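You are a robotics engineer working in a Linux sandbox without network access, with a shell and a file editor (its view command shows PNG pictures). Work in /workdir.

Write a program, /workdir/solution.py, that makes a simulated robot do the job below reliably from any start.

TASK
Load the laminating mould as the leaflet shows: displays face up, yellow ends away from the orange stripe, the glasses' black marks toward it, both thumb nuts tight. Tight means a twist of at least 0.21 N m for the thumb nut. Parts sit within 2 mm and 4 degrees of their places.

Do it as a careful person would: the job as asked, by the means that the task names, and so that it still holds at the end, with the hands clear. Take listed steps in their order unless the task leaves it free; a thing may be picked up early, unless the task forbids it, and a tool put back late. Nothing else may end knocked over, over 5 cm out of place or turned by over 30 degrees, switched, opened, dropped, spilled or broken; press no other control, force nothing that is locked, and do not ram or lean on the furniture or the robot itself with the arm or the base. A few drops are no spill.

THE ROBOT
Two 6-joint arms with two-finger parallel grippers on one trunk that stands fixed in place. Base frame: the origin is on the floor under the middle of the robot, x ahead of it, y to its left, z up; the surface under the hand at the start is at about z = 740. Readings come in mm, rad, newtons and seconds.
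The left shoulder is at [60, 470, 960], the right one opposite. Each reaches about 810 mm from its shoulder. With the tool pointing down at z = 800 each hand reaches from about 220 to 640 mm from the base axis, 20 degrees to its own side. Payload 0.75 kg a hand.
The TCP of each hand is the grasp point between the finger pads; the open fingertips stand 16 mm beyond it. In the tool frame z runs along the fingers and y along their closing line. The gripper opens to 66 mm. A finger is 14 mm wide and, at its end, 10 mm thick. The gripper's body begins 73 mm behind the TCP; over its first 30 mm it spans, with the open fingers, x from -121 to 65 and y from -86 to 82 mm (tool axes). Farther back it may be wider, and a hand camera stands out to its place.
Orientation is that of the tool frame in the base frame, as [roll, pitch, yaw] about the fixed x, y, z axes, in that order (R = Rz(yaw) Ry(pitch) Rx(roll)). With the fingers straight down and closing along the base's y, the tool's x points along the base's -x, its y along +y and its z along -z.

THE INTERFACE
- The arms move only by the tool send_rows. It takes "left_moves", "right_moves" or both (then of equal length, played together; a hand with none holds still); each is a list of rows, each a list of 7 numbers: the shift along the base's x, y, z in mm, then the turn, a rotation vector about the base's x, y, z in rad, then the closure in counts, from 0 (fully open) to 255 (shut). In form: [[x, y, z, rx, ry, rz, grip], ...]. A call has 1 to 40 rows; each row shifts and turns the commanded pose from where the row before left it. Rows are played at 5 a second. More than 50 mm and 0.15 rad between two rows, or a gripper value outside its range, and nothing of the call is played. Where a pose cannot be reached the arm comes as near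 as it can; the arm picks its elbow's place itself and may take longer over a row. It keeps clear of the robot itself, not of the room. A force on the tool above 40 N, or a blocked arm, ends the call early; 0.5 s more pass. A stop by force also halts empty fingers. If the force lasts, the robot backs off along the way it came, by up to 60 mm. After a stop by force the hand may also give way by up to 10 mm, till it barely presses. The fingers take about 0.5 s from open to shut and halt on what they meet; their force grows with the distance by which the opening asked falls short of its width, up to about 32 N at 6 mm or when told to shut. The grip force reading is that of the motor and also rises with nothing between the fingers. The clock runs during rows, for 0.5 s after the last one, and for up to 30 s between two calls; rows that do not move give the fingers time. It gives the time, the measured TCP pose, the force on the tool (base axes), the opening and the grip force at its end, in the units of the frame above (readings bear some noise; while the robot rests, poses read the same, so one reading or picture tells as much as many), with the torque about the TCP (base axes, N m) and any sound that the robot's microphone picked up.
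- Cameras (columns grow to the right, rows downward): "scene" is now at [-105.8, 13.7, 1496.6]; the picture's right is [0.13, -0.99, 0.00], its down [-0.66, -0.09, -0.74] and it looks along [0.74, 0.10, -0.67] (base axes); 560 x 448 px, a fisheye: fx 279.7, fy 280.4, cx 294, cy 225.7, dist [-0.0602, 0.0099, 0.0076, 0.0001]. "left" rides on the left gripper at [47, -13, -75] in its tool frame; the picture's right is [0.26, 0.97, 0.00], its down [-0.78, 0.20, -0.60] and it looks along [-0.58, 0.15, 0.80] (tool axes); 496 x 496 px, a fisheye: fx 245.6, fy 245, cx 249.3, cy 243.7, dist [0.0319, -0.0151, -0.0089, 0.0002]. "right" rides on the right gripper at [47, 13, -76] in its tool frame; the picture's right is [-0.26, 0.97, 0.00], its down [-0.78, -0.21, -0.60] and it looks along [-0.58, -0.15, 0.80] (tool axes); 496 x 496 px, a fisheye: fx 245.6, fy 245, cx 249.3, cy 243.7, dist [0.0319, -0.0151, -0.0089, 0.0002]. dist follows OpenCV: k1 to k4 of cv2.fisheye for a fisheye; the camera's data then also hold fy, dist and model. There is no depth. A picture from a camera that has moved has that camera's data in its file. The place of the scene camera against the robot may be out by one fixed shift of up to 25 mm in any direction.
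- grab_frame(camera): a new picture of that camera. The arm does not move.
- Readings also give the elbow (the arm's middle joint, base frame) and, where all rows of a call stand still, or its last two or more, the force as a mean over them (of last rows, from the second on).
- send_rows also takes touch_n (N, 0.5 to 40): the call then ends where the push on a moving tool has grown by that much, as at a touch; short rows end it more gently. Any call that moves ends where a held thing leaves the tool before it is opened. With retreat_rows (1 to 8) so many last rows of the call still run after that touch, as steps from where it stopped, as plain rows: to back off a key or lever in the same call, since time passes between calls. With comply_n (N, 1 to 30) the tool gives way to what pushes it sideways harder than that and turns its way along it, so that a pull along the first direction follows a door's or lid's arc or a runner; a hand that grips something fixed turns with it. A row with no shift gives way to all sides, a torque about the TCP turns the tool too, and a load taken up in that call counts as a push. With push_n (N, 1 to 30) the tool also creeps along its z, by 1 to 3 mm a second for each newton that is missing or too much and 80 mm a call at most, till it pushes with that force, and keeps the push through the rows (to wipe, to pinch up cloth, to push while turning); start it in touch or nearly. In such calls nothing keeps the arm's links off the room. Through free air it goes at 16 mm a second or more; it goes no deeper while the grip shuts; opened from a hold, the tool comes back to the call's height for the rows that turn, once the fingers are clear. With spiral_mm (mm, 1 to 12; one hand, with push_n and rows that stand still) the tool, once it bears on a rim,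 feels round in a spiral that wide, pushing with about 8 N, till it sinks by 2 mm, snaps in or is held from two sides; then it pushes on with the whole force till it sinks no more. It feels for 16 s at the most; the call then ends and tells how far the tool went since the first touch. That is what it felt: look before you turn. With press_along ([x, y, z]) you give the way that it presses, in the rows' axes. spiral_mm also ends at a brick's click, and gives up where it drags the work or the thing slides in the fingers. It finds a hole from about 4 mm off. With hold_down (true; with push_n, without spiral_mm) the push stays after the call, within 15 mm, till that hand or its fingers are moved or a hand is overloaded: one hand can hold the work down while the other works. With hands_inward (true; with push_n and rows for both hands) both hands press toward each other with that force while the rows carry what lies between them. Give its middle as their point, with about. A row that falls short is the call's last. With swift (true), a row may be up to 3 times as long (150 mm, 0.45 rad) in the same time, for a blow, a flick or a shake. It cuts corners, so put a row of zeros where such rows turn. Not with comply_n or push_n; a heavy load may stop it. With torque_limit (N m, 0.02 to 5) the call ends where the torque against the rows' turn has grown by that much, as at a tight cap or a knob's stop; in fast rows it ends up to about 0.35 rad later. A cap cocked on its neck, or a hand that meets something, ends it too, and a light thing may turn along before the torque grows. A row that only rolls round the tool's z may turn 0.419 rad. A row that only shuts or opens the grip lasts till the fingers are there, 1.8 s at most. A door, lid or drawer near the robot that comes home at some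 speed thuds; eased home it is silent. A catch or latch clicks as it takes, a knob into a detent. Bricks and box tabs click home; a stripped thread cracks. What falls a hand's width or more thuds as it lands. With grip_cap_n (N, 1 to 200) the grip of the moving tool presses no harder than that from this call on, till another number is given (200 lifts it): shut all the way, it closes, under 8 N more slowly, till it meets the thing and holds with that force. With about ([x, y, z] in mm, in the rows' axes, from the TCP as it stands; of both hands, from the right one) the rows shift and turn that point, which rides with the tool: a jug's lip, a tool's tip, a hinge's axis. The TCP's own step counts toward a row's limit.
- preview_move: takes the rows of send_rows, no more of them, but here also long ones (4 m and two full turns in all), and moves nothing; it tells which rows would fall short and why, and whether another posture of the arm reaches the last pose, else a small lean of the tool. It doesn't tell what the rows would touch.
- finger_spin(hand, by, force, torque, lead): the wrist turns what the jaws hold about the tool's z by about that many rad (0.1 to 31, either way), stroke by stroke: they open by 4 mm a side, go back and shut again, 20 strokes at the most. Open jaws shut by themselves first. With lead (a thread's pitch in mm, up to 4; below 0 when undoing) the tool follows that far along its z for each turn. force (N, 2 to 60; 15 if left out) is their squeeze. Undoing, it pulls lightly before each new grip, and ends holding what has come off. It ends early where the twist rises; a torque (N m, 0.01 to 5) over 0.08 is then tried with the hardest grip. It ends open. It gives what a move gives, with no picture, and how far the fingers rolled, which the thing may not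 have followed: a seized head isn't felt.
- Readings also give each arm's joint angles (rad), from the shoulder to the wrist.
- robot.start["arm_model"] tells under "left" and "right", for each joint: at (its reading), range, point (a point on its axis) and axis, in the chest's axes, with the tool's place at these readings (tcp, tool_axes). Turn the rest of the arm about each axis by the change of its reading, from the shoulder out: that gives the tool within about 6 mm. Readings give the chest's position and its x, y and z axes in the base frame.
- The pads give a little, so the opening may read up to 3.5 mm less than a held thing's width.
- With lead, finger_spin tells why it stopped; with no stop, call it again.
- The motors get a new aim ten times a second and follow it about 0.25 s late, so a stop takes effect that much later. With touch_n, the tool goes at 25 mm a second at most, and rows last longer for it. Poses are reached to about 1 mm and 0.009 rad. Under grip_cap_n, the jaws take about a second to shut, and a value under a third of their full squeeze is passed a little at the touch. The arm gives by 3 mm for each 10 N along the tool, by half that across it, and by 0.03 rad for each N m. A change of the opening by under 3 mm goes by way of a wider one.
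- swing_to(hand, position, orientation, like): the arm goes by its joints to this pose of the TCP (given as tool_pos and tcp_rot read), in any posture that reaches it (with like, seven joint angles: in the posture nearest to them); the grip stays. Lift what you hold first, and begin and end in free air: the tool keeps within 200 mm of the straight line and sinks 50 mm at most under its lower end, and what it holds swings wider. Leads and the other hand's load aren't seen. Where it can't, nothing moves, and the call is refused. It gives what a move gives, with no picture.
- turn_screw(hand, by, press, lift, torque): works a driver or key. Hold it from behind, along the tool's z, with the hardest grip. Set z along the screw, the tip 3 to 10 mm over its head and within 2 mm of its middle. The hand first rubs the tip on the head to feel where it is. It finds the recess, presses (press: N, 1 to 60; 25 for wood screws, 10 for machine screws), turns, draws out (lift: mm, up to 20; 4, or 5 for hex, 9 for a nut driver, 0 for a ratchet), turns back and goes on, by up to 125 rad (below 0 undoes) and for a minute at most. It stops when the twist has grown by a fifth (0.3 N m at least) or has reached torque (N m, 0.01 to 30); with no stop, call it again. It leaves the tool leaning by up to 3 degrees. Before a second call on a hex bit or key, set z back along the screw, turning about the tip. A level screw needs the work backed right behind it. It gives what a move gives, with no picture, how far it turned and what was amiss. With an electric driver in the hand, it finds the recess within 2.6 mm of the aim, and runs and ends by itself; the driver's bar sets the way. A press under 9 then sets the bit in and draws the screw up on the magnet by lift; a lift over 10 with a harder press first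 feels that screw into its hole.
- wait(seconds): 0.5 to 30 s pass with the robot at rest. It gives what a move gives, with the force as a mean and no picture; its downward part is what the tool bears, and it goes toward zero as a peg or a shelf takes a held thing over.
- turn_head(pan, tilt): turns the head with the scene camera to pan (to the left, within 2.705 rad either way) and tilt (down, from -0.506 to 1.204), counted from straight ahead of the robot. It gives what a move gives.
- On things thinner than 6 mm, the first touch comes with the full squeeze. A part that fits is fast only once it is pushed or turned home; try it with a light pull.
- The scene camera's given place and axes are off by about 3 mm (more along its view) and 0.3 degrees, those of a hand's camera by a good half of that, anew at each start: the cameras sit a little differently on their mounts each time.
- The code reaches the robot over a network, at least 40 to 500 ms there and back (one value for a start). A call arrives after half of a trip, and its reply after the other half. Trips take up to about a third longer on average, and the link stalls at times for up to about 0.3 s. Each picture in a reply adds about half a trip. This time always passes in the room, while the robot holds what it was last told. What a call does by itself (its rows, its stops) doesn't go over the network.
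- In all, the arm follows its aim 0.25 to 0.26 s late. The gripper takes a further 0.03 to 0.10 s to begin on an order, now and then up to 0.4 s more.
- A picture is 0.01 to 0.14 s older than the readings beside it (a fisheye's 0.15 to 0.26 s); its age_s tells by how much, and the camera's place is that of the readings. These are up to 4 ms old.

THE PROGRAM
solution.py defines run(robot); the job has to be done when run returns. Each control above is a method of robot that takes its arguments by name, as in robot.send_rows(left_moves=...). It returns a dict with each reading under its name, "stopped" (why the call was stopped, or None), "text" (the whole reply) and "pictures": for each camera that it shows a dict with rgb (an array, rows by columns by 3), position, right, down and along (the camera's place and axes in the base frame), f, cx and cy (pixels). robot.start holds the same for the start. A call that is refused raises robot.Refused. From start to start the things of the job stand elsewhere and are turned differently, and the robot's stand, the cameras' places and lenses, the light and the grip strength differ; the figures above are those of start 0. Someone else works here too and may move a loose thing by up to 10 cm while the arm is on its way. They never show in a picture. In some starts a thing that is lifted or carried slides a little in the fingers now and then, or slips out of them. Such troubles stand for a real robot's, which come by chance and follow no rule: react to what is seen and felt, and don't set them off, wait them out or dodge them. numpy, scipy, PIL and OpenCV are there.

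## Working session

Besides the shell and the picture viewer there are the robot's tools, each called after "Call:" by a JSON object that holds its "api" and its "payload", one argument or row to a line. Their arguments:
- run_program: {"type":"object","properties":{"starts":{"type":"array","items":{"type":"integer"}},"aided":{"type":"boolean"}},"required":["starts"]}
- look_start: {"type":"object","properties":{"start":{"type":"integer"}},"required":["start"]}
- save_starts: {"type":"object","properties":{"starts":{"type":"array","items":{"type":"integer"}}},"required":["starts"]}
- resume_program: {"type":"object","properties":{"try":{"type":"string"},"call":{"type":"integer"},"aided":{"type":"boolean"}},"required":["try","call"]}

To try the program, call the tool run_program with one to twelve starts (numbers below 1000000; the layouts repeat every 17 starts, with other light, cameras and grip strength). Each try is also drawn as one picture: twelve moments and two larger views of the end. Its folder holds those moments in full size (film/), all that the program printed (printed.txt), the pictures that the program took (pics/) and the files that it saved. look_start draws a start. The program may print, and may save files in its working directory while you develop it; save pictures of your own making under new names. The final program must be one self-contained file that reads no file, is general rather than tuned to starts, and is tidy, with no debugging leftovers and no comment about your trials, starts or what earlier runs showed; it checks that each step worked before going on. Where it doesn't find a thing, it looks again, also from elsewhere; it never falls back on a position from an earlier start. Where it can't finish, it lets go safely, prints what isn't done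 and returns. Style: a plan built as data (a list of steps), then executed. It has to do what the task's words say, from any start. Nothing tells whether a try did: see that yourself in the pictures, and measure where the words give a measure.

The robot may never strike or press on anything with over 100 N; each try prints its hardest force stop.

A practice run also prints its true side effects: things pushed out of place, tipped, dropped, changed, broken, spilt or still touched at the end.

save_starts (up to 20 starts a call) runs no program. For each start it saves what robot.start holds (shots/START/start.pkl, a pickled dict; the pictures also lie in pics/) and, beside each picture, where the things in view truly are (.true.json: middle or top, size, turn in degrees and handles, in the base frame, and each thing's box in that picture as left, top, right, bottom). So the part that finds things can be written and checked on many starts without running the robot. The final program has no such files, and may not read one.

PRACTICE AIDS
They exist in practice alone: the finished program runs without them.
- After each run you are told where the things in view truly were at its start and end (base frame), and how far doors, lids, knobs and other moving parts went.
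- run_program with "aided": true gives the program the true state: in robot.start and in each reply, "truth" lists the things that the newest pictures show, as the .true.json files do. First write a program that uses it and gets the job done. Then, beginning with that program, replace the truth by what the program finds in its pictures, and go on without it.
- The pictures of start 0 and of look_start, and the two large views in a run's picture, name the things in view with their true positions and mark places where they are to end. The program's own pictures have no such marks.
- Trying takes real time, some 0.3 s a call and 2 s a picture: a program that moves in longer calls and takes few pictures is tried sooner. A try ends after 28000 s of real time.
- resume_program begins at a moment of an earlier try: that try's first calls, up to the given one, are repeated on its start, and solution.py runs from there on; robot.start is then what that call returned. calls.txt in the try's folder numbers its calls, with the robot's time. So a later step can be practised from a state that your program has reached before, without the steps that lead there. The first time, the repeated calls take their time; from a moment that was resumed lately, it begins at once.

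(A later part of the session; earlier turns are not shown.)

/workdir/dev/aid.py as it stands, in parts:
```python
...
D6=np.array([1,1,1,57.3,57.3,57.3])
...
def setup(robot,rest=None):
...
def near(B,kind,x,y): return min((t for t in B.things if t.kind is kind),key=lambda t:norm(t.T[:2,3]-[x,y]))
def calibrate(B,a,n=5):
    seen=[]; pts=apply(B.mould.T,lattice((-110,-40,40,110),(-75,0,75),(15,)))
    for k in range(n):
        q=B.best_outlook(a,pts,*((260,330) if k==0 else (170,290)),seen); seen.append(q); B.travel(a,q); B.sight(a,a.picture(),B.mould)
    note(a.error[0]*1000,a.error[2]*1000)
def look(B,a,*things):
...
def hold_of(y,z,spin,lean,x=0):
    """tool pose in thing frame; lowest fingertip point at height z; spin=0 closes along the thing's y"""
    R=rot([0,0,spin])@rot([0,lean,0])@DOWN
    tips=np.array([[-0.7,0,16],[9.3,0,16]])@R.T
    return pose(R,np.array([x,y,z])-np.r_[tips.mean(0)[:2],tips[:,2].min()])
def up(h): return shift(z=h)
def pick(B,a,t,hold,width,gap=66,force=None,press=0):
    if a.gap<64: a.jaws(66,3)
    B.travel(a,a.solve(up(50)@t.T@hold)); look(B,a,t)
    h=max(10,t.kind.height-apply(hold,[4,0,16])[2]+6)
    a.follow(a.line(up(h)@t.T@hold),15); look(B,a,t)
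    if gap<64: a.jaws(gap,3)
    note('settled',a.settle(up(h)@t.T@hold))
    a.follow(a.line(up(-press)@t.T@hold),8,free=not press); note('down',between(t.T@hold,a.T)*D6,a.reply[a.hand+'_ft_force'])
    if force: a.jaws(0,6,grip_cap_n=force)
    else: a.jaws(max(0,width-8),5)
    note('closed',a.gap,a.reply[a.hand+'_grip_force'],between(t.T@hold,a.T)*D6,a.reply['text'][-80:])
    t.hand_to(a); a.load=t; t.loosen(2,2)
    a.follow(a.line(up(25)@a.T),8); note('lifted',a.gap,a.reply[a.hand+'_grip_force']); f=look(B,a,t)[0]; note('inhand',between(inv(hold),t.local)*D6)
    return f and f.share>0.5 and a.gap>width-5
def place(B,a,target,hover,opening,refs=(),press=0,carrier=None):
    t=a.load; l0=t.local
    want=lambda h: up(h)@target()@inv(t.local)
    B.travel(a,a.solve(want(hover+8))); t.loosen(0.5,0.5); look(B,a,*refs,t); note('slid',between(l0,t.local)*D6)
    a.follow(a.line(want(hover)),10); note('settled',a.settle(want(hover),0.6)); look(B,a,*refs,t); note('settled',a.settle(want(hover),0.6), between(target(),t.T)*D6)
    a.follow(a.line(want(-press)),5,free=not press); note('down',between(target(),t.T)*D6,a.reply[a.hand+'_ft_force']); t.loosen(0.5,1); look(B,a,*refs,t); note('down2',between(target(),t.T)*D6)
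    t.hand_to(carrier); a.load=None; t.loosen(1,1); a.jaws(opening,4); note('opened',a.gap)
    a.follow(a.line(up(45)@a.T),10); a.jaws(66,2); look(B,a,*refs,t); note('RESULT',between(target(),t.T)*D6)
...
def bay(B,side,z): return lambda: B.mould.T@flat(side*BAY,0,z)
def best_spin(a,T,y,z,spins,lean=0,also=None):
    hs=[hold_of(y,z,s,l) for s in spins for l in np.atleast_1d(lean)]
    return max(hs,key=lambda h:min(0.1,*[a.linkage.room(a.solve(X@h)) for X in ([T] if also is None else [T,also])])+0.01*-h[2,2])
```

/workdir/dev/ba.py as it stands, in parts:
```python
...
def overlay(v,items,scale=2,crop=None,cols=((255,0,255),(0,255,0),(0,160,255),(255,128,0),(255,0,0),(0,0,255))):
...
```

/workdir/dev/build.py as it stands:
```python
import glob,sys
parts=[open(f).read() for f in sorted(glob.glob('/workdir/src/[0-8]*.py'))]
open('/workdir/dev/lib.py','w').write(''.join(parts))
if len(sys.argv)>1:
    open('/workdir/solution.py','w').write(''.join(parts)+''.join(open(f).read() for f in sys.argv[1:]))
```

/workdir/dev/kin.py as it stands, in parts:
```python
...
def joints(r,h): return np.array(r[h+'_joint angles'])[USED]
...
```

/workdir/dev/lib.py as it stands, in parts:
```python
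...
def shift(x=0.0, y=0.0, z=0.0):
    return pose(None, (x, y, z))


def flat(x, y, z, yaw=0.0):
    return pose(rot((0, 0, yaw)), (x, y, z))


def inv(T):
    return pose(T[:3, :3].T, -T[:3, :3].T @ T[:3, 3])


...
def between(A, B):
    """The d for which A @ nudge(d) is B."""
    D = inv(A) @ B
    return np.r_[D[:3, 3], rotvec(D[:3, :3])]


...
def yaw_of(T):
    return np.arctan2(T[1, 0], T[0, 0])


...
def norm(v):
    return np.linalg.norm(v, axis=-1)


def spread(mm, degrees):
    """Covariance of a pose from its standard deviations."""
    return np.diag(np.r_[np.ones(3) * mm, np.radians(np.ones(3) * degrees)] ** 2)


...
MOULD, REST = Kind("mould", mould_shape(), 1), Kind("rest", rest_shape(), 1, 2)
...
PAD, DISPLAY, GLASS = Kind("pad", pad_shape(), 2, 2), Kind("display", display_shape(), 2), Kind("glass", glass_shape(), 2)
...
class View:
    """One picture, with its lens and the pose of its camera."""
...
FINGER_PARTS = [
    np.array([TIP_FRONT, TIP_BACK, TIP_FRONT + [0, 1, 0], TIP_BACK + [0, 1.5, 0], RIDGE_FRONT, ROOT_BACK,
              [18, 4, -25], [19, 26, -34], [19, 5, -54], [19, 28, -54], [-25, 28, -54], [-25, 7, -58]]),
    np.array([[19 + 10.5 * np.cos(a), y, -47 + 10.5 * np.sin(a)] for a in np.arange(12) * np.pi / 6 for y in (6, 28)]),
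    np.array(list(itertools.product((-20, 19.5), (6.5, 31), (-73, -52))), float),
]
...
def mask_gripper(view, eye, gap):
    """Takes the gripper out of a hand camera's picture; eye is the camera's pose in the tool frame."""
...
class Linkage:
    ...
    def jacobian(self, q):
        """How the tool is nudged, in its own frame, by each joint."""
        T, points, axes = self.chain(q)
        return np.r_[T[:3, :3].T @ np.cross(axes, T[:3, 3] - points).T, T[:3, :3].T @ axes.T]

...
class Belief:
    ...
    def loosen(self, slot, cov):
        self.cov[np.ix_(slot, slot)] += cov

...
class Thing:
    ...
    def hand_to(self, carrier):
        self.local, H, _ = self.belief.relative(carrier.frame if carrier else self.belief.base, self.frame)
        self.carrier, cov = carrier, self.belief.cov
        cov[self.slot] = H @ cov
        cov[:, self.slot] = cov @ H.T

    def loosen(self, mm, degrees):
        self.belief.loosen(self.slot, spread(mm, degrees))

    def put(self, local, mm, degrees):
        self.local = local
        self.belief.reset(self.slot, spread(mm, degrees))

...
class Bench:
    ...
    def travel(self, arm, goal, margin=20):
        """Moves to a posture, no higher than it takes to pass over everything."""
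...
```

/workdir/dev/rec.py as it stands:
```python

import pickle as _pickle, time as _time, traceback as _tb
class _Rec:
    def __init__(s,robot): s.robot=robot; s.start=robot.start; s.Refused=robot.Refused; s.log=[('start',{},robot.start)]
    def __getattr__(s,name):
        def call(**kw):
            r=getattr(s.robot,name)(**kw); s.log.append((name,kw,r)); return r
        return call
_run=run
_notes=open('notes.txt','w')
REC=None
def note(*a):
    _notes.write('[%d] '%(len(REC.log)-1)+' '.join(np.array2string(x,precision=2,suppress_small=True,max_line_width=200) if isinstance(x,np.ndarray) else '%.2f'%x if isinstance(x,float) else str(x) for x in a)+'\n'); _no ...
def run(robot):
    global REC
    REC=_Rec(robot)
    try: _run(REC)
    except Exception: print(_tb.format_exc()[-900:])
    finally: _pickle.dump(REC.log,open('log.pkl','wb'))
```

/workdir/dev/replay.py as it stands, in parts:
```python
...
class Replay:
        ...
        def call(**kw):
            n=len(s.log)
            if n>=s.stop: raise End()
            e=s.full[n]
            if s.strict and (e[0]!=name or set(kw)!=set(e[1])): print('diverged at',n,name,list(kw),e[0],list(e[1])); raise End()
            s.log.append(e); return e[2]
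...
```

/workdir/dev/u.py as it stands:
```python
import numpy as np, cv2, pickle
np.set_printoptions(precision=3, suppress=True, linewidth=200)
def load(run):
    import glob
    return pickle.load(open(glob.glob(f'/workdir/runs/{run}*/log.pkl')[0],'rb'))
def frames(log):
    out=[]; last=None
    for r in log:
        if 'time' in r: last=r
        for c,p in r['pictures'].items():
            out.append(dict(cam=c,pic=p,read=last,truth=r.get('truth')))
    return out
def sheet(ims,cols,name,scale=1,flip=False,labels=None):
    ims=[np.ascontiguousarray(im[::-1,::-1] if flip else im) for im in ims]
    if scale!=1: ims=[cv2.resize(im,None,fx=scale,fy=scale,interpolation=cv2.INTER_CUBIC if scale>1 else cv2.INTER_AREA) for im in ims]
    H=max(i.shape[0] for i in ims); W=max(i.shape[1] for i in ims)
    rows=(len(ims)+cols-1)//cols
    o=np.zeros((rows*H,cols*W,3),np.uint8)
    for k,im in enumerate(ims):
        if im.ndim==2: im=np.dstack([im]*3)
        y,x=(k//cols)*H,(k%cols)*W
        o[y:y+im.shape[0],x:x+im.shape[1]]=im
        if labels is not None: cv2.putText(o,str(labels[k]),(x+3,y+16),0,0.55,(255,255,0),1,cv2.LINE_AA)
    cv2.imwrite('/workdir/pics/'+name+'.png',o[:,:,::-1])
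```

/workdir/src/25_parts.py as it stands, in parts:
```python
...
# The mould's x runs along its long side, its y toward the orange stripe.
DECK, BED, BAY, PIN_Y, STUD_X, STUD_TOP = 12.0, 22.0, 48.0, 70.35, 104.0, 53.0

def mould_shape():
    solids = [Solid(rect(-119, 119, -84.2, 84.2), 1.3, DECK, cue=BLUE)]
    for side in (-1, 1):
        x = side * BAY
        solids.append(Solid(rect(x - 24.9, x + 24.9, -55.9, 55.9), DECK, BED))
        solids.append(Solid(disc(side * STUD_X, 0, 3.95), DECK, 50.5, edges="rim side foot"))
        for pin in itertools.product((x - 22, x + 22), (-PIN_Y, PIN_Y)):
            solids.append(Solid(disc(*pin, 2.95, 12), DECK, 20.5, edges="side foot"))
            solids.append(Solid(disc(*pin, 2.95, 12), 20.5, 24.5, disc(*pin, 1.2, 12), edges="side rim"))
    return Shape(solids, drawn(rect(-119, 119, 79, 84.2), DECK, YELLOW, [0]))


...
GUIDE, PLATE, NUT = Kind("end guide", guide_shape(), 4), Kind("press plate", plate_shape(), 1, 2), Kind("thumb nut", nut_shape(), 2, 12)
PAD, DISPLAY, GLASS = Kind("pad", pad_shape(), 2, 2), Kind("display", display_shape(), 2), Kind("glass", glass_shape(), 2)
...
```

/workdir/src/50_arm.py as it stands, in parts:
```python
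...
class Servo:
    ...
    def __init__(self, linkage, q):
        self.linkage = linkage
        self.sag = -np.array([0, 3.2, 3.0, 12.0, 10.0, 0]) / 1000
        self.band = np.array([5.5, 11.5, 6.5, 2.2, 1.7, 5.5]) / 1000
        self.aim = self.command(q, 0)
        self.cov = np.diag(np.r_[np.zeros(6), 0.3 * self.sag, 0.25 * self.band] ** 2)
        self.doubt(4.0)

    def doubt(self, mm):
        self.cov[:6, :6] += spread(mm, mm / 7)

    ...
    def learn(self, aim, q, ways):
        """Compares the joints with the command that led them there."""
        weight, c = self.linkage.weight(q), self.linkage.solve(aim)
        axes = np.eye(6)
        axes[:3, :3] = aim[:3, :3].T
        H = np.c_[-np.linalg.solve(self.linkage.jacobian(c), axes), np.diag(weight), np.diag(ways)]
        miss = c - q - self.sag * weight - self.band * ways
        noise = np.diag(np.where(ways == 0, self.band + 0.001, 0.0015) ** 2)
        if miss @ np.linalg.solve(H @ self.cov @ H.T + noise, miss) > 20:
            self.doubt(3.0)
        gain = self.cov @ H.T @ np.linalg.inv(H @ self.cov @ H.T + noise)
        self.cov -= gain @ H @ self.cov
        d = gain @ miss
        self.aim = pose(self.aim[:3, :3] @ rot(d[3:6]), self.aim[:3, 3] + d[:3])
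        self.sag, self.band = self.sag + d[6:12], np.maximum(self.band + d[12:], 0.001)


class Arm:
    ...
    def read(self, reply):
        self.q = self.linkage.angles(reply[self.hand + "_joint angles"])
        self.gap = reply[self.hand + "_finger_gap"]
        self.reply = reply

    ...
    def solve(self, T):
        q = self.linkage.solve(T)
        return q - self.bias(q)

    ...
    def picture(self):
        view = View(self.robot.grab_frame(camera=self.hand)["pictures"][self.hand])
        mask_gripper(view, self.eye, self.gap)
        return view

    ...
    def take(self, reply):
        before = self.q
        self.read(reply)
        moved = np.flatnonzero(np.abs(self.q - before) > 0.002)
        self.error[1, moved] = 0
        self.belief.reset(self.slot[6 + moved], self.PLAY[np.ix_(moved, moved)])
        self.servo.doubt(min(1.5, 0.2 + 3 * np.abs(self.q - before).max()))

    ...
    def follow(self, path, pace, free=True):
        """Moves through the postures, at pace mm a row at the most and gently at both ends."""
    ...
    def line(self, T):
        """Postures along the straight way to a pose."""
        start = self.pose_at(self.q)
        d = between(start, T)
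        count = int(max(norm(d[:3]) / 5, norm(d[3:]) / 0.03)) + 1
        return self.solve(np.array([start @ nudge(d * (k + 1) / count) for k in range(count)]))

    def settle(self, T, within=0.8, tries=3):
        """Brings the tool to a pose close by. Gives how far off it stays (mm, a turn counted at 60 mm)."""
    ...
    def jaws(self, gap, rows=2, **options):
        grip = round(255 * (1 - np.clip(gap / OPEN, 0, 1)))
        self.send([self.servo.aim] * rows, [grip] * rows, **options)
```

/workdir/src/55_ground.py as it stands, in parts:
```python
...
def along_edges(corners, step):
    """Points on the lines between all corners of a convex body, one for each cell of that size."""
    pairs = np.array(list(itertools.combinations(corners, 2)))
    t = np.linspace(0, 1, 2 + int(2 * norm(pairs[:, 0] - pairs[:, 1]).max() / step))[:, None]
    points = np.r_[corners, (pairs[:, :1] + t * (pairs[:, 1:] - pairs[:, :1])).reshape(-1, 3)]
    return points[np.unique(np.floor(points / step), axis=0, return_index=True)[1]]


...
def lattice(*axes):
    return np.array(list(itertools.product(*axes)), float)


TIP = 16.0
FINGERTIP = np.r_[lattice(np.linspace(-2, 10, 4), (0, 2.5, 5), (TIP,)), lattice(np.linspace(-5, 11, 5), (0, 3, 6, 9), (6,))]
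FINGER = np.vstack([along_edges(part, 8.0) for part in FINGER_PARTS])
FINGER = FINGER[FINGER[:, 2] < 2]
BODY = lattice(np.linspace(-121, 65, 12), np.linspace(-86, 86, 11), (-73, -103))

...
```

Call:
{"api": "run_program", "payload": {
  "starts": [14],
  "aided": true
}}

```text
start 14: the program ran to its end; ended at 83 s after 61 calls; force stops 0; side effects: none; picture: runs/009_start14/film.png
truly, at the start (base frame, mm): laminating mould middle [369.0, -74.0, 766.0], turned -90.0 degrees; end guide middle [310.0, -410.0, 751.0], turned -123.0 degrees; end guide middle [432.0, -388.0, 751.0], turned -61.0 degrees; end guide middle [463.0, -290.0, 751.0], turned 28.0 degrees; end guide middle [580.0, -288.0, 751.0], turned -8.0 degrees; silicone pad middle [535.0, 256.0, 753.0], turned -85.0 degrees; silicone pad middle [626.0, 196.0, 749.0], turned 153.0 degrees; bare display middle [632.0, 63.0, 749.0], turned -100.0 degrees; bare display middle [573.0, -78.0, 753.0], turned 29.0 degrees; cover glass middle [636.0, -402.0, 741.0], turned -155.0 degrees; cover glass middle [570.0, -142.0, 752.0], turned 30.0 degrees; press plate middle [353.0, 202.0, 759.0], turned -89.0 degrees; thumb nut middle [717.0, -263.0, 748.0], turned -143.0 degrees; thumb nut middle [367.0, -287.0, 748.0], turned -49.0 degrees; zoom camera middle [505.0, -465.0, 744.0], turned -90.0 degrees; sheet rest middle [561.0, 32.0, 745.0], turned -83.0 degrees
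truly, at the end (base frame, mm): laminating mould middle [369.0, -74.0, 766.0], turned -90.0 degrees; end guide middle [310.0, -410.0, 751.0], turned -123.0 degrees; end guide middle [432.0, -388.0, 751.0], turned -61.0 degrees; end guide middle [463.0, -290.0, 751.0], turned 28.0 degrees; end guide middle [580.0, -288.0, 751.0], turned -8.0 degrees; silicone pad middle [535.0, 256.0, 753.0], turned -85.0 degrees; silicone pad middle [626.0, 196.0, 749.0], turned 153.0 degrees; bare display middle [632.0, 63.0, 749.0], turned -100.0 degrees; bare display middle [573.0, -78.0, 753.0], turned 29.0 degrees; cover glass middle [636.0, -402.0, 741.0], turned -155.0 degrees; cover glass middle [570.0, -142.0, 752.0], turned 30.0 degrees; press plate middle [353.0, 202.0, 759.0], turned -89.0 degrees; thumb nut middle [717.0, -263.0, 748.0], turned -143.0 degrees; thumb nut middle [367.0, -287.0, 748.0], turned -49.0 degrees; zoom camera middle [505.0, -465.0, 744.0], turned -90.0 degrees; sheet rest middle [561.0, 32.0, 745.0], turned -83.0 degrees
```

```bash
cd /workdir/runs && grep -v "out" 009_start14/notes.txt | tr -s ' ' | cut -c1-130
```

```text
[2] same [ 7. 4. 7. -5. -4. 14.] [ 1.2 -2.8 3.42 -1.15 8.07 -4.23] 5.20
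[3] same [ 4. 7. 3. 2. -4. 7.] [ 0.2 -2.28 3.69 3.87 4.88 -4.11] 6.80
[4] same [ 6. 5. 5. -2. -6. 14.] [ 0.23 -2.48 3.35 -0. 4.34 -6.89] 8.40
[5] same [ 6. 11. 0. -5. -6. 13.] [-0.63 -1.57 4.63 -1.91 6.22 -4.22] 10.10
[6] same [ 9. 4. 3. -5. 0. 16.] [ 0.26 -3.31 2.43 -1.18 8.07 -4.24] 11.70
[7] same [ 6. 7. -4. -5. 5. 13.] [-0.37 -1.67 1.94 -0.77 9. -4.26] 13.30
[8] same [ 2. 9. -2. 2. 1. 9.] [-0.03 -1.27 3.29 4.66 6.71 -8.1 ] 14.90
[9] same [ 6. 11. -2. -3. -2. 14.] [-0.7 -1.9 4.13 0.39 7.43 -6.34] 16.60
[10] same [ 9. 9. -2. -5. 0. 16.] [-0.91 -2.82 3.29 -1.18 8.07 -4.24] 18.20
[11] same [ 6. 5. 3. -5. 0. 16.] [ 0.86 -2.2 2.85 -0.77 8.99 -7.24] 19.80
[12] tiny [ 6. 5. 3. -5. 0. 14.] [ 0.86 -2.2 2.85 -0.76 9. -5.24] 20.60
[13] tiny [ 6. 5. 3. -5. 0. 14.] [ 0.86 -2.2 2.85 -0.76 9. -5.24] 21.40
[14] tiny [ 6. 5. 3. -5. 0. 14.] [ 0.86 -2.2 2.85 -0.76 9. -5.24] 22.30
[15] tiny [ 6. 5. 5. -5. 0. 14.] [ 1.53 -2.48 3.34 0.01 10.84 -5.24] 23.10
[16] tiny [ 6. 4. 5. -5. 0. 14.] [ 1.43 -2.44 2.92 -0.38 9.92 -5.24] 23.90
[17] tiny [ 6. 4. 5. -5. 0. 14.] [ 1.43 -2.44 2.92 -0.38 9.92 -5.24] 24.70
[18] tiny [ 6. 4. 5. -5. 0. 14.] [ 1.43 -2.44 2.92 -0.38 9.92 -5.24] 25.60
[19] tiny [ 6. 4. 5. -5. 0. 14.] [ 1.43 -2.44 2.92 -0.38 9.92 -5.24] 26.40
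[20] tiny [ 4. 4. 5. -5. 0. 14.] [ 1.76 -1.67 2.92 -0.36 9.92 -7.24] 27.20
[21] tiny [ 4. 4. 7. -5. 0. 14.] [ 2.43 -1.96 3.42 0.42 11.76 -7.23] 28.00
[23] back [ 7. 9. 0. -2. 1. 14.] [ 0.09 -2.87 3.78 2.31 9.87 -5.9 ] 30.30
[25] back [11. 7. 0. -5. 1. 16.] [-0.58 -3.87 2.94 -0.81 9. -2.24] 32.50
[27] back [ 7. 9. -7. -7. 5. 16.] [-1.21 -1.41 2.03 -2.72 8.72 -5.17] 34.80
[29] back [ 4. 9. -4. -2. 1. 14.] [-0.77 -1.14 2.79 0.78 6.18 -8.9 ] 37.00
[31] back [ 9. 9. -2. 0. 3. 14.] [-0.68 -3.82 3.28 3.83 9.24 -5. ] 39.40
[33] back [ 9. 12. -6. -2. 1. 16.] [-1.95 -2.92 3.56 1.13 7.11 -5.9 ] 41.60
[35] back [ 6. 11. -2. -2. -2. 9.] [-0.77 -2.05 4.13 1.17 7.1 -1.89] 43.90
[37] back [ 9. 11. -6. -3. 1. 18.] [-1.99 -2.73 3.13 -0.03 6.51 -7.35] 46.10
[39] back [ 7. 11. -6. 0. 7. 11.] [-0.75 -2.88 3.12 4.64 11.07 -4. ] 48.40
[41] back [ 6. 11. -7. -2. 3. 7.] [-1.53 -1.73 2.88 1.18 7.1 0.1 ] 50.60
[42] slow [ 7. 7. -2. -5. 5. 11.] [ 0.13 -2.34 2.44 0.01 10.85 -1.26] 53.00
[43] slow [ 6. 11. -6. -2. 3. 11.] [-1.19 -1.87 3.13 1.55 8.03 -3.9 ] 55.50
[44] slow [ 7. 9. -6. 0. 1. 11.] [-2.07 -2.32 2.29 1.53 3.69 -4. ] 57.90
[45] slow [ 7. 9. -2. -2. 0. 14.] [-0.77 -2.51 3.29 1.15 7.11 -5.9 ] 60.30
[46] slow [ 7. 7. -4. -7. 5. 16.] [-0.41 -1.75 1.94 -2.34 9.65 -5.17] 62.80
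[47] slow [ 9. 7. -2. -7. 1. 18.] [-0.8 -2.5 2.44 -3.12 7.79 -5.15] 65.20
[48] slow [ 4. 12. -11. 0. 7. 9.] [-1.84 -1.05 2.3 3.11 7.37 -5. ] 67.60
[49] slow [ 4. 5. -2. -3. 3. 13.] [-0.08 -1.25 1.6 0.01 6.51 -7.35] 70.00
[50] slow [ 4. 9. -7. -2. 7. 13.] [-0.67 -1.18 2.03 1.94 8.95 -7.91] 72.40
[51] slow [ 7. 9. -7. -7. 5. 18.] [-1.21 -1.41 2.03 -2.73 8.72 -7.17] 74.90
[52] step [ 7. 9. -6. -7. 3. 18.] [-1.24 -1.4 2.29 -3.11 7.79 -7.16] 75.70
[53] step [ 4. 9. 0. 3. -2. 9.] [-0.3 -2.25 3.79 5.02 5.48 -6.66] 76.60
[54] step [ 4. 5. 3. 2. -2. 9.] [ 0.36 -2.34 2.85 3.87 4.88 -6.11] 77.40
[55] step [ 4. 5. 5. 2. -6. 9.] [ 0.3 -2.32 3.35 3.08 3.04 -6.11] 78.30
[56] step [ 4. 5. 8. 2. -7. 9.] [ 1.13 -2.67 4.1 3.86 4.88 -6.11] 79.10
[57] step [ 2. 4. 12. 12. -9. -10.] [ 1.68 -3.8 4.66 11.91 2.44 5.29] 79.90
[58] step [ 2. 2. 12. 12. -13. -10.] [ 0.74 -3.39 3.83 9.51 -3.05 5.28] 80.70
[59] step [ 0. 2. 17. 12. -14. -12.] [ 2.57 -3.27 5.06 11.09 0.6 5.25] 81.50
[60] step [ -1. 0. 22. 12. -20. -12.] [ 3.12 -3.05 5.47 9.86 -2.14 4.21] 82.40
[61] step [ -1. 0. 24. 14. -21. -14.] [ 3.49 -3.56 5.96 11.76 -1.9 5.06] 83.20
```

```bash
cd /workdir && python - <<'E'
s=open('src/25_parts.py').read()
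s=s.replace("= 12.0, 22.0, 48.0, 70.35, 104.0, 53.0","= 14.0, 24.0, 48.0, 70.35, 104.0, 53.0")
s=s.replace("84.2), 1.3, DECK","84.2), 3.3, DECK").replace("DECK, 50.5, edges","DECK, 52.5, edges").replace("DECK, 20.5, edges","DECK, 22.5, edges").replace("20.5, 24.5, disc","22.5, 26.5, disc")
open('src/25_parts.py','w').write(s)
s=open('src/55_ground.py').read()
s=s.replace('''TIP = 16.0
FINGERTIP = np.r_[lattice(np.linspace(-2, 10, 4), (0, 2.5, 5), (TIP,)), lattice(np.linspace(-5, 11, 5), (0, 3, 6, 9), (6,))]
FINGER = np.vstack([along_edges(part, 8.0) for part in FINGER_PARTS])
FINGER = FINGER[FINGER[:, 2] < 2]
''','''TIP = 16.5
FINGERTIP = lattice(np.linspace(-7, 7, 5), np.linspace(0, 10, 4), (TIP, 10, 3))
FINGER = np.vstack([along_edges(part, 8.0) for part in FINGER_PARTS])
FINGER = np.r_[FINGER[FINGER[:, 2] < 0], lattice((-7, 0, 7), (0, 5, 10), (-4, -11))]
''')
open('src/55_ground.py','w').write(s)
s=open('src/50_arm.py').read()
s=s.replace('''        H = np.c_[-np.linalg.solve(self.linkage.jacobian(c), axes), np.diag(weight), np.diag(ways)]
        miss = c - q - self.sag * weight - self.band * ways
        noise = np.diag(np.where(ways == 0, self.band + 0.001, 0.0015) ** 2)
        if miss @ np.linalg.solve(H @ self.cov @ H.T + noise, miss) > 20:
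''','''        joints = np.linalg.solve(self.linkage.jacobian(c), axes)
        H = np.c_[-joints, np.diag(weight), np.diag(ways)]
        miss = c - q - self.sag * weight - self.band * ways
        noise = np.diag(np.where(ways == 0, self.band + 0.001, 0.0013) ** 2) + joints @ spread(0.6, 0.14) @ joints.T
        if miss @ np.linalg.solve(H @ self.cov @ H.T + noise, miss) > 20:
''')
s=s.replace("self.servo.doubt(min(1.5, 0.2 + 3 * np.abs(self.q - before).max()))","self.servo.doubt(min(1.0, 0.1 + 1.5 * np.abs(self.q - before).max()))")
s=s.replace("0.3 * self.sag, 0.25 * self.band]","0.3 * self.sag, 0.2 * self.band + 0.0005]")
s=s.replace("[5.5, 11.5, 6.5, 2.2, 1.7, 5.5]","[5.3, 12.5, 6.2, 2.6, 2.3, 5.3]")
open('src/50_arm.py','w').write(s)
s=open('dev/aid.py').read()
s=s.replace("tips=np.array([[-0.7,0,16],[9.3,0,16]])","tips=np.array([[-7,0,16.5],[7,0,16.5]])").replace("np.r_[tips.mean(0)[:2],tips[:,2].min()]","(tips.mean(0) if abs(lean)<.1 else tips[tips[:,2].argmin()])")
s=s.replace(",a.reply['text'][-80:])",")")
s=s.replace("def pick(B,a,t,hold,width,gap=66,force=None,press=0):","def pick(B,a,t,hold,width,gap=66,force=None,press=0,settled=None):")
s=s.replace("t.hand_to(a); a.load=t; t.loosen(2,2)","t.hand_to(a); a.load=t\n    if settled is not None: t.local=t.local@hold@inv(settled); hold=settled\n    t.loosen(2,2)")
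open('dev/aid.py','w').write(s)
E
cat > dev/e3.py <<'E'

def run(robot):
    B=setup(robot); L,R=B.arms; m=B.mould; c=m.T[:2,3]; H=np.pi/2
    def lost(a,t,T):
        a.jaws(66,3); t.hand_to(None); a.load=None; t.put(T,[6,6,.2],[.1,.1,10])
    if norm(c-[376,-47])<5:     # layout 0
        calibrate(B,R)
        for (x,y),(sx,sy),lean,skew in (((416,-260),(1,1),(0,),0.6),((288,-279),(1,-1),(0,),0),((499,-323),(-1,-1),(.5,-.5),0),((576,-377),(-1,1),(.7,-.7),0)):
            g=near(B,GUIDE,x,y); tg=lambda: m.T@flat(sx*BAY,sy*PIN_Y,DECK,np.pi*(sy>0))
            h=best_spin(R,g.T,0,7,(0,np.pi),lean,also=tg()); note('GUIDE',lean,skew)
            if pick(B,R,g,flat(0,0,0,skew)@h,14.2,gap=34+15*skew,force=20,settled=h) or R.gap>10: place(B,R,tg,15,22,(m,),press=-5,carrier=m)
        B.travel(R,R.home); calibrate(B,L)
        for k,x,y,z in ((DISPLAY,563,95,24),):
            p=near(B,k,x,y); h=best_spin(L,p.T,0,-2,(H,-H),(0.4,-0.4),also=bay(B,-1,z)())
            if pick(B,L,p,h,58,force=10): place(B,L,bay(B,-1,z),15,66,(m,),press=-2,carrier=m)
    elif norm(c-[376,135])<5:   # layout 1
        calibrate(B,L)
        p=near(B,PLATE,381,405); h=best_spin(L,p.T,0,17,(H,-H),also=m.T)
        if pick(B,L,p,h,19.4,gap=40,force=40) or L.gap>12: place(B,L,bay(B,0,24),26,34,(m,),press=-4,carrier=m)
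        B.travel(L,L.home); calibrate(B,R)
        n=near(B,NUT,431,-72); n.local=flat(*n.T[:3,3],-np.pi/2); h=hold_of(0,6,np.pi/2,0)
        if pick(B,R,n,h,30,gap=46,force=15) or R.gap>25:
            want=lambda h: up(h)@m.T@flat(STUD_X,0,53)@inv(n.local)
            B.travel(R,R.solve(want(12))); look(B,R,m,p,n); R.follow(R.line(want(3)),8); look(B,R,m,p,n); note('settled',R.settle(want(3),0.8))
            R.follow(R.line(want(-5)),3,free=False); note('down',between(want(0),R.T)*D6,R.reply['right_ft_force']); look(B,R,m,p,n)
            for k in range(4):
                r=robot.finger_spin(hand='right',by=31,force=15,torque=0.3,lead=1.25); R.take(r); note(r['text'].split('time:')[0],r['text'][-300:],between(want(0),R.T)*D6,R.gap); R.picture()
    else:
        calibrate(B,R)
        g=near(B,GLASS,600,-400); T0=flat(560,-430,740,yaw_of(g.T))
        for k,(lean,y,skew) in enumerate(((0.5,0,0),(0.8,0,0),(0.8,35,0),(0.8,-35,0.22),(0.5,45,-0.22))):
            h=best_spin(R,g.T,y,0,(H,-H),(lean,-lean)); note('hold',lean,y,skew,h[2,0]); T=g.T.copy(); T=flat(*T[:2,3],740,yaw_of(T))
            if pick(B,R,g,shift(0,y)@flat(0,0,0,skew)@shift(0,-y)@h,58,force=9,press=2,settled=h): place(B,R,lambda:flat(630,-420,740,yaw_of(T0)),6,66,press=0)
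            else: lost(R,g,T)
        R.jaws(66,2); h=best_spin(R,g.T,0,1,(0,np.pi),(0.7,-0.7)); h=hold_of(0,1,0.3-yaw_of(g.T),-0.7)
        B.travel(R,R.solve(up(20)@g.T@h)); look(B,R,g); R.jaws(20,3); R.follow(R.line(up(-4)@g.T@h),5,free=False); note('pressed',R.reply['right_ft_force'])
        T=shift(-15,-25)@g.T@flat(0,0,0,0.5); R.follow(R.line(up(-4)@T@h),5,free=False); note('dragged',R.reply['right_ft_force'],T[:2,3],np.degrees(yaw_of(T)))
        R.follow(R.line(up(40)@T@h),8); R.jaws(66,3); g.put(T,[10,10,.2],[.1,.1,15]); look(B,R,g)
E
python dev/build.py dev/aid.py dev/e3.py dev/rec.py
```

```text
(no output)
```

Call:
{"api": "run_program", "payload": {
  "starts": [0,1,14],
  "aided": true
}}

```text
start 0: the program ran to its end; ended at 297 s after 150 calls; force stops 0; side effects: none; picture: runs/010_start0/film.png
truly, at the start (base frame, mm): laminating mould middle [376.0, -47.0, 766.0], turned -79.0 degrees; end guide middle [288.0, -279.0, 751.0], turned -94.0 degrees; end guide middle [416.0, -260.0, 751.0], turned -114.0 degrees; end guide middle [576.0, -377.0, 751.0], turned -120.0 degrees; end guide middle [499.0, -323.0, 751.0], turned -90.0 degrees; silicone pad middle [604.0, 303.0, 751.0], turned -115.0 degrees; silicone pad middle [612.0, 212.0, 752.0], turned -115.0 degrees; bare display middle [563.0, 95.0, 752.0], turned -92.0 degrees; bare display middle [581.0, -25.0, 752.0], turned -74.0 degrees; cover glass middle [651.0, -118.0, 747.0], turned 155.0 degrees; cover glass middle [600.0, -134.0, 753.0], turned 36.0 degrees; press plate middle [400.0, 230.0, 759.0], turned 80.0 degrees; thumb nut middle [424.0, -377.0, 748.0], turned 51.0 degrees; thumb nut middle [559.0, -283.0, 748.0], turned -41.0 degrees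; zoom camera middle [505.0, -465.0, 744.0], turned -90.0 degrees; main board middle [435.0, -505.0, 743.0], turned -90.0 degrees
truly, at the end (base frame, mm): laminating mould middle [376.0, -47.0, 766.0], turned -79.0 degrees; end guide middle [324.0, -107.0, 765.0], turned 101.0 degrees; end guide middle [448.0, -83.0, 765.0], turned -79.0 degrees; end guide middle [430.0, 11.0, 765.0], turned -79.0 degrees; end guide middle [305.0, -13.0, 765.0], turned 100.0 degrees; silicone pad middle [604.0, 303.0, 751.0], turned -115.0 degrees; silicone pad middle [612.0, 212.0, 752.0], turned -115.0 degrees; bare display middle [367.0, 0.0, 765.0], turned -79.0 degrees; bare display middle [581.0, -25.0, 752.0], turned -74.0 degrees; cover glass middle [651.0, -118.0, 747.0], turned 155.0 degrees; cover glass middle [600.0, -134.0, 753.0], turned 36.0 degrees; press plate middle [400.0, 230.0, 759.0], turned 80.0 degrees; thumb nut middle [424.0, -377.0, 748.0], turned 51.0 degrees; thumb nut middle [559.0, -283.0, 748.0], turned -41.0 degrees; sheet rest middle [563.0, 50.0, 745.0], turned -90.0 degrees; battery cell middle [345.0, -570.0, 743.0], turned -90.0 degrees

start 1: the program ran to its end; ended at 179 s after 81 calls; force stops 0; side effects: none; picture: runs/010_start1/film.png
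truly, at the start (base frame, mm): laminating mould middle [376.0, 135.0, 766.0], turned -90.0 degrees; end guide middle [367.0, -129.0, 751.0], turned 163.0 degrees; end guide middle [309.0, -55.0, 751.0], turned -164.0 degrees; end guide middle [606.0, -86.0, 751.0], turned -44.0 degrees; end guide middle [524.0, -125.0, 751.0], turned -67.0 degrees; silicone pad middle [537.0, 432.0, 753.0], turned 161.0 degrees; silicone pad middle [587.0, 86.0, 752.0], turned 63.0 degrees; bare display middle [661.0, 383.0, 741.0], turned -176.0 degrees; bare display middle [533.0, 211.0, 754.0], turned -27.0 degrees; cover glass middle [634.0, 354.0, 749.0], turned -68.0 degrees; cover glass middle [551.0, 183.0, 752.0], turned 81.0 degrees; press plate middle [381.0, 405.0, 759.0], turned -82.0 degrees; thumb nut middle [627.0, -163.0, 748.0], turned 90.0 degrees; thumb nut middle [431.0, -72.0, 748.0], turned -176.0 degrees; sheet rest middle [563.0, 250.0, 745.0], turned -90.0 degrees; battery cell middle [345.0, -305.0, 743.0], turned -84.0 degrees
truly, at the end (base frame, mm): laminating mould middle [376.0, 135.0, 766.0], turned -90.0 degrees; end guide middle [367.0, -129.0, 751.0], turned 163.0 degrees; end guide middle [309.0, -55.0, 751.0], turned -164.0 degrees; end guide middle [606.0, -86.0, 751.0], turned -44.0 degrees; end guide middle [524.0, -125.0, 751.0], turned -67.0 degrees; silicone pad middle [537.0, 432.0, 753.0], turned 161.0 degrees; silicone pad middle [587.0, 86.0, 752.0], turned 63.0 degrees; bare display middle [661.0, 383.0, 741.0], turned -176.0 degrees; bare display middle [533.0, 211.0, 754.0], turned -27.0 degrees; cover glass middle [634.0, 354.0, 749.0], turned -68.0 degrees; cover glass middle [551.0, 183.0, 752.0], turned 81.0 degrees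; press plate middle [375.0, 136.0, 783.0], turned -90.0 degrees; thumb nut middle [627.0, -163.0, 748.0], turned 90.0 degrees; thumb nut middle [398.0, 52.0, 782.0], turned 88.0 degrees; sheet rest middle [563.0, 250.0, 745.0], turned -90.0 degrees; zoom camera middle [505.0, -265.0, 744.0], turned -90.0 degrees

start 14: the program ran to its end; ended at 211 s after 136 calls; force stops 0; side effects: none; picture: runs/010_start14/film.png
truly, at the start (base frame, mm): laminating mould middle [369.0, -74.0, 766.0], turned -90.0 degrees; end guide middle [310.0, -410.0, 751.0], turned -123.0 degrees; end guide middle [432.0, -388.0, 751.0], turned -61.0 degrees; end guide middle [463.0, -290.0, 751.0], turned 28.0 degrees; end guide middle [580.0, -288.0, 751.0], turned -8.0 degrees; silicone pad middle [535.0, 256.0, 753.0], turned -85.0 degrees; silicone pad middle [626.0, 196.0, 749.0], turned 153.0 degrees; bare display middle [632.0, 63.0, 749.0], turned -100.0 degrees; bare display middle [573.0, -78.0, 753.0], turned 29.0 degrees; cover glass middle [636.0, -402.0, 741.0], turned -155.0 degrees; cover glass middle [570.0, -142.0, 752.0], turned 30.0 degrees; press plate middle [353.0, 202.0, 759.0], turned -89.0 degrees; thumb nut middle [717.0, -263.0, 748.0], turned -143.0 degrees; thumb nut middle [367.0, -287.0, 748.0], turned -49.0 degrees; zoom camera middle [505.0, -465.0, 744.0], turned -90.0 degrees; sheet rest middle [561.0, 32.0, 745.0], turned -83.0 degrees
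truly, at the end (base frame, mm): laminating mould middle [369.0, -74.0, 766.0], turned -90.0 degrees; end guide middle [310.0, -410.0, 751.0], turned -123.0 degrees; end guide middle [432.0, -388.0, 751.0], turned -61.0 degrees; end guide middle [463.0, -290.0, 751.0], turned 28.0 degrees; end guide middle [580.0, -288.0, 751.0], turned -8.0 degrees; silicone pad middle [535.0, 256.0, 753.0], turned -85.0 degrees; silicone pad middle [626.0, 196.0, 749.0], turned 153.0 degrees; bare display middle [632.0, 63.0, 749.0], turned -100.0 degrees; bare display middle [573.0, -78.0, 753.0], turned 29.0 degrees; cover glass middle [623.0, -440.0, 741.0], turned -143.0 degrees; cover glass middle [570.0, -142.0, 752.0], turned 30.0 degrees; press plate middle [353.0, 202.0, 759.0], turned -89.0 degrees; thumb nut middle [717.0, -263.0, 748.0], turned -143.0 degrees; thumb nut middle [367.0, -287.0, 748.0], turned -49.0 degrees; main board middle [435.0, -505.0, 743.0], turned -90.0 degrees; parts rest middle [585.0, -700.0, 745.0], turned -90.0 degrees
```

```bash
cd /workdir/runs; f(){ grep -v -e " fit " -e "true mould" $1/notes.txt | tr -s ' ' | sed 's/\.0,/,/g; s/\.0\]/]/g' | cut -c1-${2:-150}; }; f 010_start1 400| tail -n +2 | head -60; echo; f 010_start14 | grep -e hold -e closed -e lifted -e inhand -e RESULT -e pressed -e dragg -e slid;  echo; f 010_start0 | grep -e GUIDE -e closed -e inhand -e RESULT -e slid -e "down "
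```

```text
[15] true press plate [381, 405, 759] -82.00 0 [740, 778] est [381.61 404.76 758.87] -82.83 0.03
[17] true press plate [381, 405, 759] -82.00 0 [740, 778] est [381.93 404.8 758.85] -82.88 0.03
[21] settled 0.60
[22] down [ 0.71 0.55 0.75 -0.33 0.5 0.06] [-1.7, 0.5, -1.2]
[23] closed 19.70 26.10 [ 0.89 0.01 0.75 -0.17 0.55 0.11]
[24] lifted 19.70 25.90
[25] true press plate [380, 405, 782] -82.00 1 [762, 802] est [380.81 405.03 780.77] -82.86 0.29
[25] inhand [ 0.17 0.77 -0.53 0.62 -0.14 0.06]
[27] true press plate [375, 139, 814] -90.00 1 [793, 836] est [376.17 140.19 812.94] -89.84 0.87
[27] slid [-0.06 0.12 -0.05 0.09 0.04 0.02]
[31] settled 2.10
[32] true press plate [376, 136, 810] -89.00 0 [790, 829] est [376.49 137.3 807.67] -89.58 0.25
[34] settled 0.60 [-0.28 -0.16 25.51 -0.19 0.14 -0.11]
[35] down [-0.62 -0.64 3.93 -0.13 0.04 -0.05] [0.1, 0, -3.4]
[36] true press plate [375, 136, 789] -90.00 0 [769, 808] est [376.25 137.57 786.99] -89.77 0.11
[36] down2 [-0.46 -0.37 4.06 -0.11 -0.02 -0.06]
[37] opened 33.70
[40] true press plate [375, 136, 783] -90.00 0 [764, 802] est [376.02 137.32 783.05] -89.81 0.26
[40] RESULT [-0.43 -0.85 0.12 -0.25 0. -0.07]
[52] [ -1.26 0.87 -14.42 14.2 3.85 67.75] [ 0. 0.18 -0.07 4.34 -8.08 0. ]
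[54] true thumb nut [431, -72, 748] -176.00 0 [740, 756] est [435.24 -70.08 748. ] -86.27 0.01
[56] true thumb nut [431, -72, 748] -176.00 0 [740, 756] est [434.33 -70.69 748. ] -85.40 0.06
[60] settled 0.49
[61] down [-0.55 -0.2 -0.97 -0.01 -0.15 -0.03] [1.4, 1, -1.2]
[62] closed 29.40 15.50 [ 0.55 0.03 -0.42 -0.13 0.11 0.09]
[63] lifted 29.40 14.70
[64] true thumb nut [429, -73, 771] -176.00 1 [763, 779] est [432.24 -71.55 770.79] -84.31 1.84
[64] inhand [-0.3 -0.46 -0.6 1.51 1.38 1.16]
[66] true press plate [375, 136, 783] -90.00 0 [764, 802] est [376.62 138.86 782.45] -89.01 0.31
[66] true thumb nut [376, 31, 814] -180.00 2 [806, 823] est [378.3 34.13 814.64] -88.90 0.89
[68] true press plate [375, 136, 783] -90.00 0 [764, 802] est [376.74 138.78 782.58] -88.98 0.20
[68] true thumb nut [382, 36, 840] -180.00 2 [831, 848] est [383.63 37.7 840.09] -88.85 3.03
[71] settled 35.51
[72] down [ -3.96 5.18 -36.68 -3.36 -2.21 0.01] [0.6, -1, 0.4]
[73] true press plate [375, 136, 783] -90.00 0 [764, 802] est [376.72 138.66 782.61] -88.97 0.20
[73] true thumb nut [384, 39, 837] -180.00 2 [828, 846] est [385.79 40.92 836.79] -88.80 3.81
[74] right_joint angles: [1, 1.178, 0, 0.372, 0.017, 1.574, 1.028]
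right_elbow: [224.1, -218.9, 1020.2]
chest position: [-0.9, -0.9, 959.5]
chest axes: [[1, 0, 0], [0, 1, 0], [0, 0, 1]]
head pan, tilt: [0.246, 0.642]
fingers rolled: 1.571
strokes: 2
stopped: the grip shut on nothing [ -3.33 5.17 -14.03 -2.47 -2.39 -2.02] 0.20
[76] nt angles: [1, 1.178, 0, 0.374, 0.017, 1.574, 1.028]
right_elbow: [224.1, -218.9, 1020.2]
chest position: [-0.9, -0.9, 959.5]
chest axes: [[1, 0, 0], [0, 1, 0], [0, 0, 1]]
head pan, tilt: [0.246, 0.642]
fingers rolled: 0.0
strokes: 0
stopped: the jaws are shut, and hold nothing [ -3.14 4.86 -13.4 -2.38 -2.32 -2.02] 0.20
[78] nt angles: [1, 1.178, 0, 0.374, 0.017, 1.574, 1.028]
right_elbow: [224.1, -218.9, 1020.2]
chest position: [-0.9, -0.9, 959.5]
chest axes: [[1, 0, 0], [0, 1, 0], [0, 0, 1]]
head pan, tilt: [0.246, 0.642]
fingers rolled: 0.0
strokes: 0
stopped: the jaws are shut, and hold nothing [ -3.14 4.86 -13.4 -2.38 -2.32 -2.02] 0.20

[13] hold 0.50 0 0 -0.48
[22] closed 57.20 7.50 [-0.82 0.97 0.86 -0.12 -0.33 0.32]
[23] lifted 57.20 8.00
[24] inhand [ 0.08 -0.51 -0.03 -0.35 -0.11 0.17]
[26] slid [-0. 0.03 -0.02 -0.01 -0.02 -0.01]
[38] RESULT [ 0.09 0.13 1.33 -0. 0.08 -0.11]
[38] hold 0.80 0 0 -0.72
[47] closed 57.50 7.40 [ 0.21 1.67 0.25 -0.18 -0.46 0.15]
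[48] lifted 57.50 6.90
[49] inhand [ 0.1 0.13 -0.24 -0.55 -0.03 -0.12]
[51] slid [-0.01 0.01 0.01 -0. 0.01 0.01]
[65] RESULT [-0.52 -0.79 0.69 -0.08 0.06 -0.15]
[65] hold 0.80 35 0 -0.72
[71] closed 57.40 7.50 [-0.24 2.15 0.37 -0.36 -0.4 -0. ]
[72] lifted 57.40 8.00
[73] inhand [ 2.09 -0.56 0.29 -0.4 -0.25 -0.26]
[75] slid [-1.93 0.96 -4.82 7.49 0.26 0.36]
[89] RESULT [-1.05 1.03 1.76 -0.39 0.29 -0.2 ]
[89] hold 0.80 -35 0.22 -0.72
[97] closed 57.60 8.30 [-0.48 1.56 0.64 -0.33 -0.21 -0.02]
[98] lifted 36.80 0.00
[99] inhand [ 1.8 -0.86 -0.04 -0.21 -0.22 -0.25]
[100] hold 0.50 45 -0.22 -0.48
[109] closed 57.60 8.30 [ 0.29 3.43 0.99 -0.59 -0.31 -0.01]
[110] lifted 57.30 7.30
[111] inhand [ 3.36 -0.33 1.28 -0.31 -0.51 -0.29]
[113] slid [0. 0. 0. 0. 0. 0.]
[127] RESULT [-0.08 1.53 0.77 -0.35 0.21 -0.01]
[132] pressed [-3.3, -0.3, 7.9]
[133] dragged [-0.9, 0.8, 3.5] [ 615.93 -446.7 ] -126.48

[13] GUIDE (0,) 0.60
[20] down [ 1.22 2.61 2. -0.46 0.25 -0.13] [-2, -0.6, -0.8]
[21] closed 13.50 18.10 [ 1.1 1.12 1.6 -0.15 0.26 -0.25]
[23] inhand [ 3.9 -0.24 1.75 -0.31 -0.16 0.51]
[25] slid [ 0.1 -0.05 -0.03 0.03 -0.04 -0. ]
[32] down [-0.24 -0.29 4.77 0.06 -0.02 -0.06] [-0.1, -1, 0.9]
[37] RESULT [-0.39 -0.49 0.84 -0.15 -0.85 -0.08]
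[37] GUIDE (0,) 0
[46] down [ 2.01 2.02 1.75 -0.42 0.45 -0.17] [-0.9, -2, -1.3]
[47] closed 13.10 19.50 [ 0.27 1.5 1.17 -0.27 -0.05 0.06]
[49] inhand [ 0.25 -1.6 1.17 -0.27 0.05 0.06]
[51] slid [ 0.74 1.11 -0.03 0.38 -0.09 -0.31]
[59] down [ 0.65 -0.47 4.12 -0.25 0.12 -0.35] [-0.2, 0.4, 2.4]
[64] RESULT [-0.02 0.14 1.27 0.62 0.24 0.07]
[64] GUIDE (0.5, -0.5) 0
[70] down [-0.1 1.02 1.49 -0.34 0.11 -0.26] [-1.2, -1.2, -0.1]
[71] closed 13.10 20.70 [-0.09 -0.09 0.1 -0.12 -0.05 -0.16]
[73] inhand [ 0.45 -0.45 0.63 0.12 -0.67 0.04]
[75] slid [-0. 0.05 0.04 -0.04 -0.01 0.02]
[81] down [-1.39 1.32 13.1 0.14 0.62 -0. ] [-3.9, -8.4, 14]
[86] RESULT [-1.33 1.18 12.91 0.09 0.59 0.08]
[86] GUIDE (0.7, -0.7) 0
[93] down [ 0.18 0.85 0.57 -0.03 0.28 -0.23] [-0.3, 0.5, -0.2]
[94] closed 13.10 19.30 [ 0.11 1.69 0.57 -0.27 0.26 -0.32]
[96] inhand [-0.18 -1.73 0.53 0. -0.26 -0.41]
[98] slid [-0.06 0.01 0.09 -0.01 -0.01 -0.01]
[107] down [ 1.82 -2.3 14.55 -0.34 -0.58 -0.14] [-7.5, -8, 9.5]
[112] RESULT [ 1.33 -2.35 14.51 -0.3 -0.57 -0.25]
[131] down [ 0.33 -0.19 0.36 -0.07 -0.1 -0.34] [-1.6, 1.9, -0.9]
[132] closed 57.20 8.10 [ 1.36 0.35 1.4 -0.22 0.06 0.09]
[134] inhand [0.11 0.05 1.34 0.08 0.02 0.09]
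[136] slid [-0.16 -0.13 0.2 -0.37 -0.63 -0.08]
[145] down [ 0.33 -0.29 2.16 -0.01 -0.33 -0.06] [-0.2, 1.1, 2.7]
[150] RESULT [ 0.28 0.09 1.04 -0.33 -0.22 0.01]
```

```bash
cd /workdir/dev && cat > v.py <<'E'
"""v.py run call [call...]: pictures with believed things drawn"""
from ba import *
import sys
KN={k.name:k for k in (MOULD,REST,GUIDE,PLATE,NUT,PAD,DISPLAY,GLASS)}
L=pickle.load(open(f'../runs/{sys.argv[1]}/log.pkl','rb')); ims=[]; lab=[]; a=sys.argv[2:]; raw='raw' in a; big='big' in a
calls=[]
for x in a:
    if '-' in x: lo,hi=map(int,x.split('-')); calls+=[i for i in range(lo,min(hi+1,len(L))) if L[i][0]=='grab_frame']
    elif x.isdigit(): calls.append(int(x))
for i in calls:
    n,kw,r=L[i]; v=View(r['pictures'][kw['camera']]); s=2 if big else 1
    if 'eye' in r: mask_gripper(v,r['eye'],r['gap'])
    it=[(KN[k].shape,inv(r['cam'])@T) for k,T in r.get('things',[])] if not raw else []
    ims.append(overlay(v,it,s,cols=((255,0,255),(0,255,0),(0,200,255)))[s*40:s*440]); lab.append(i)
sheet(ims,2 if big else 4,'a',labels=lab)
E
python v.py 010_start1 14-30 58-81
```

```text
(no output)
```

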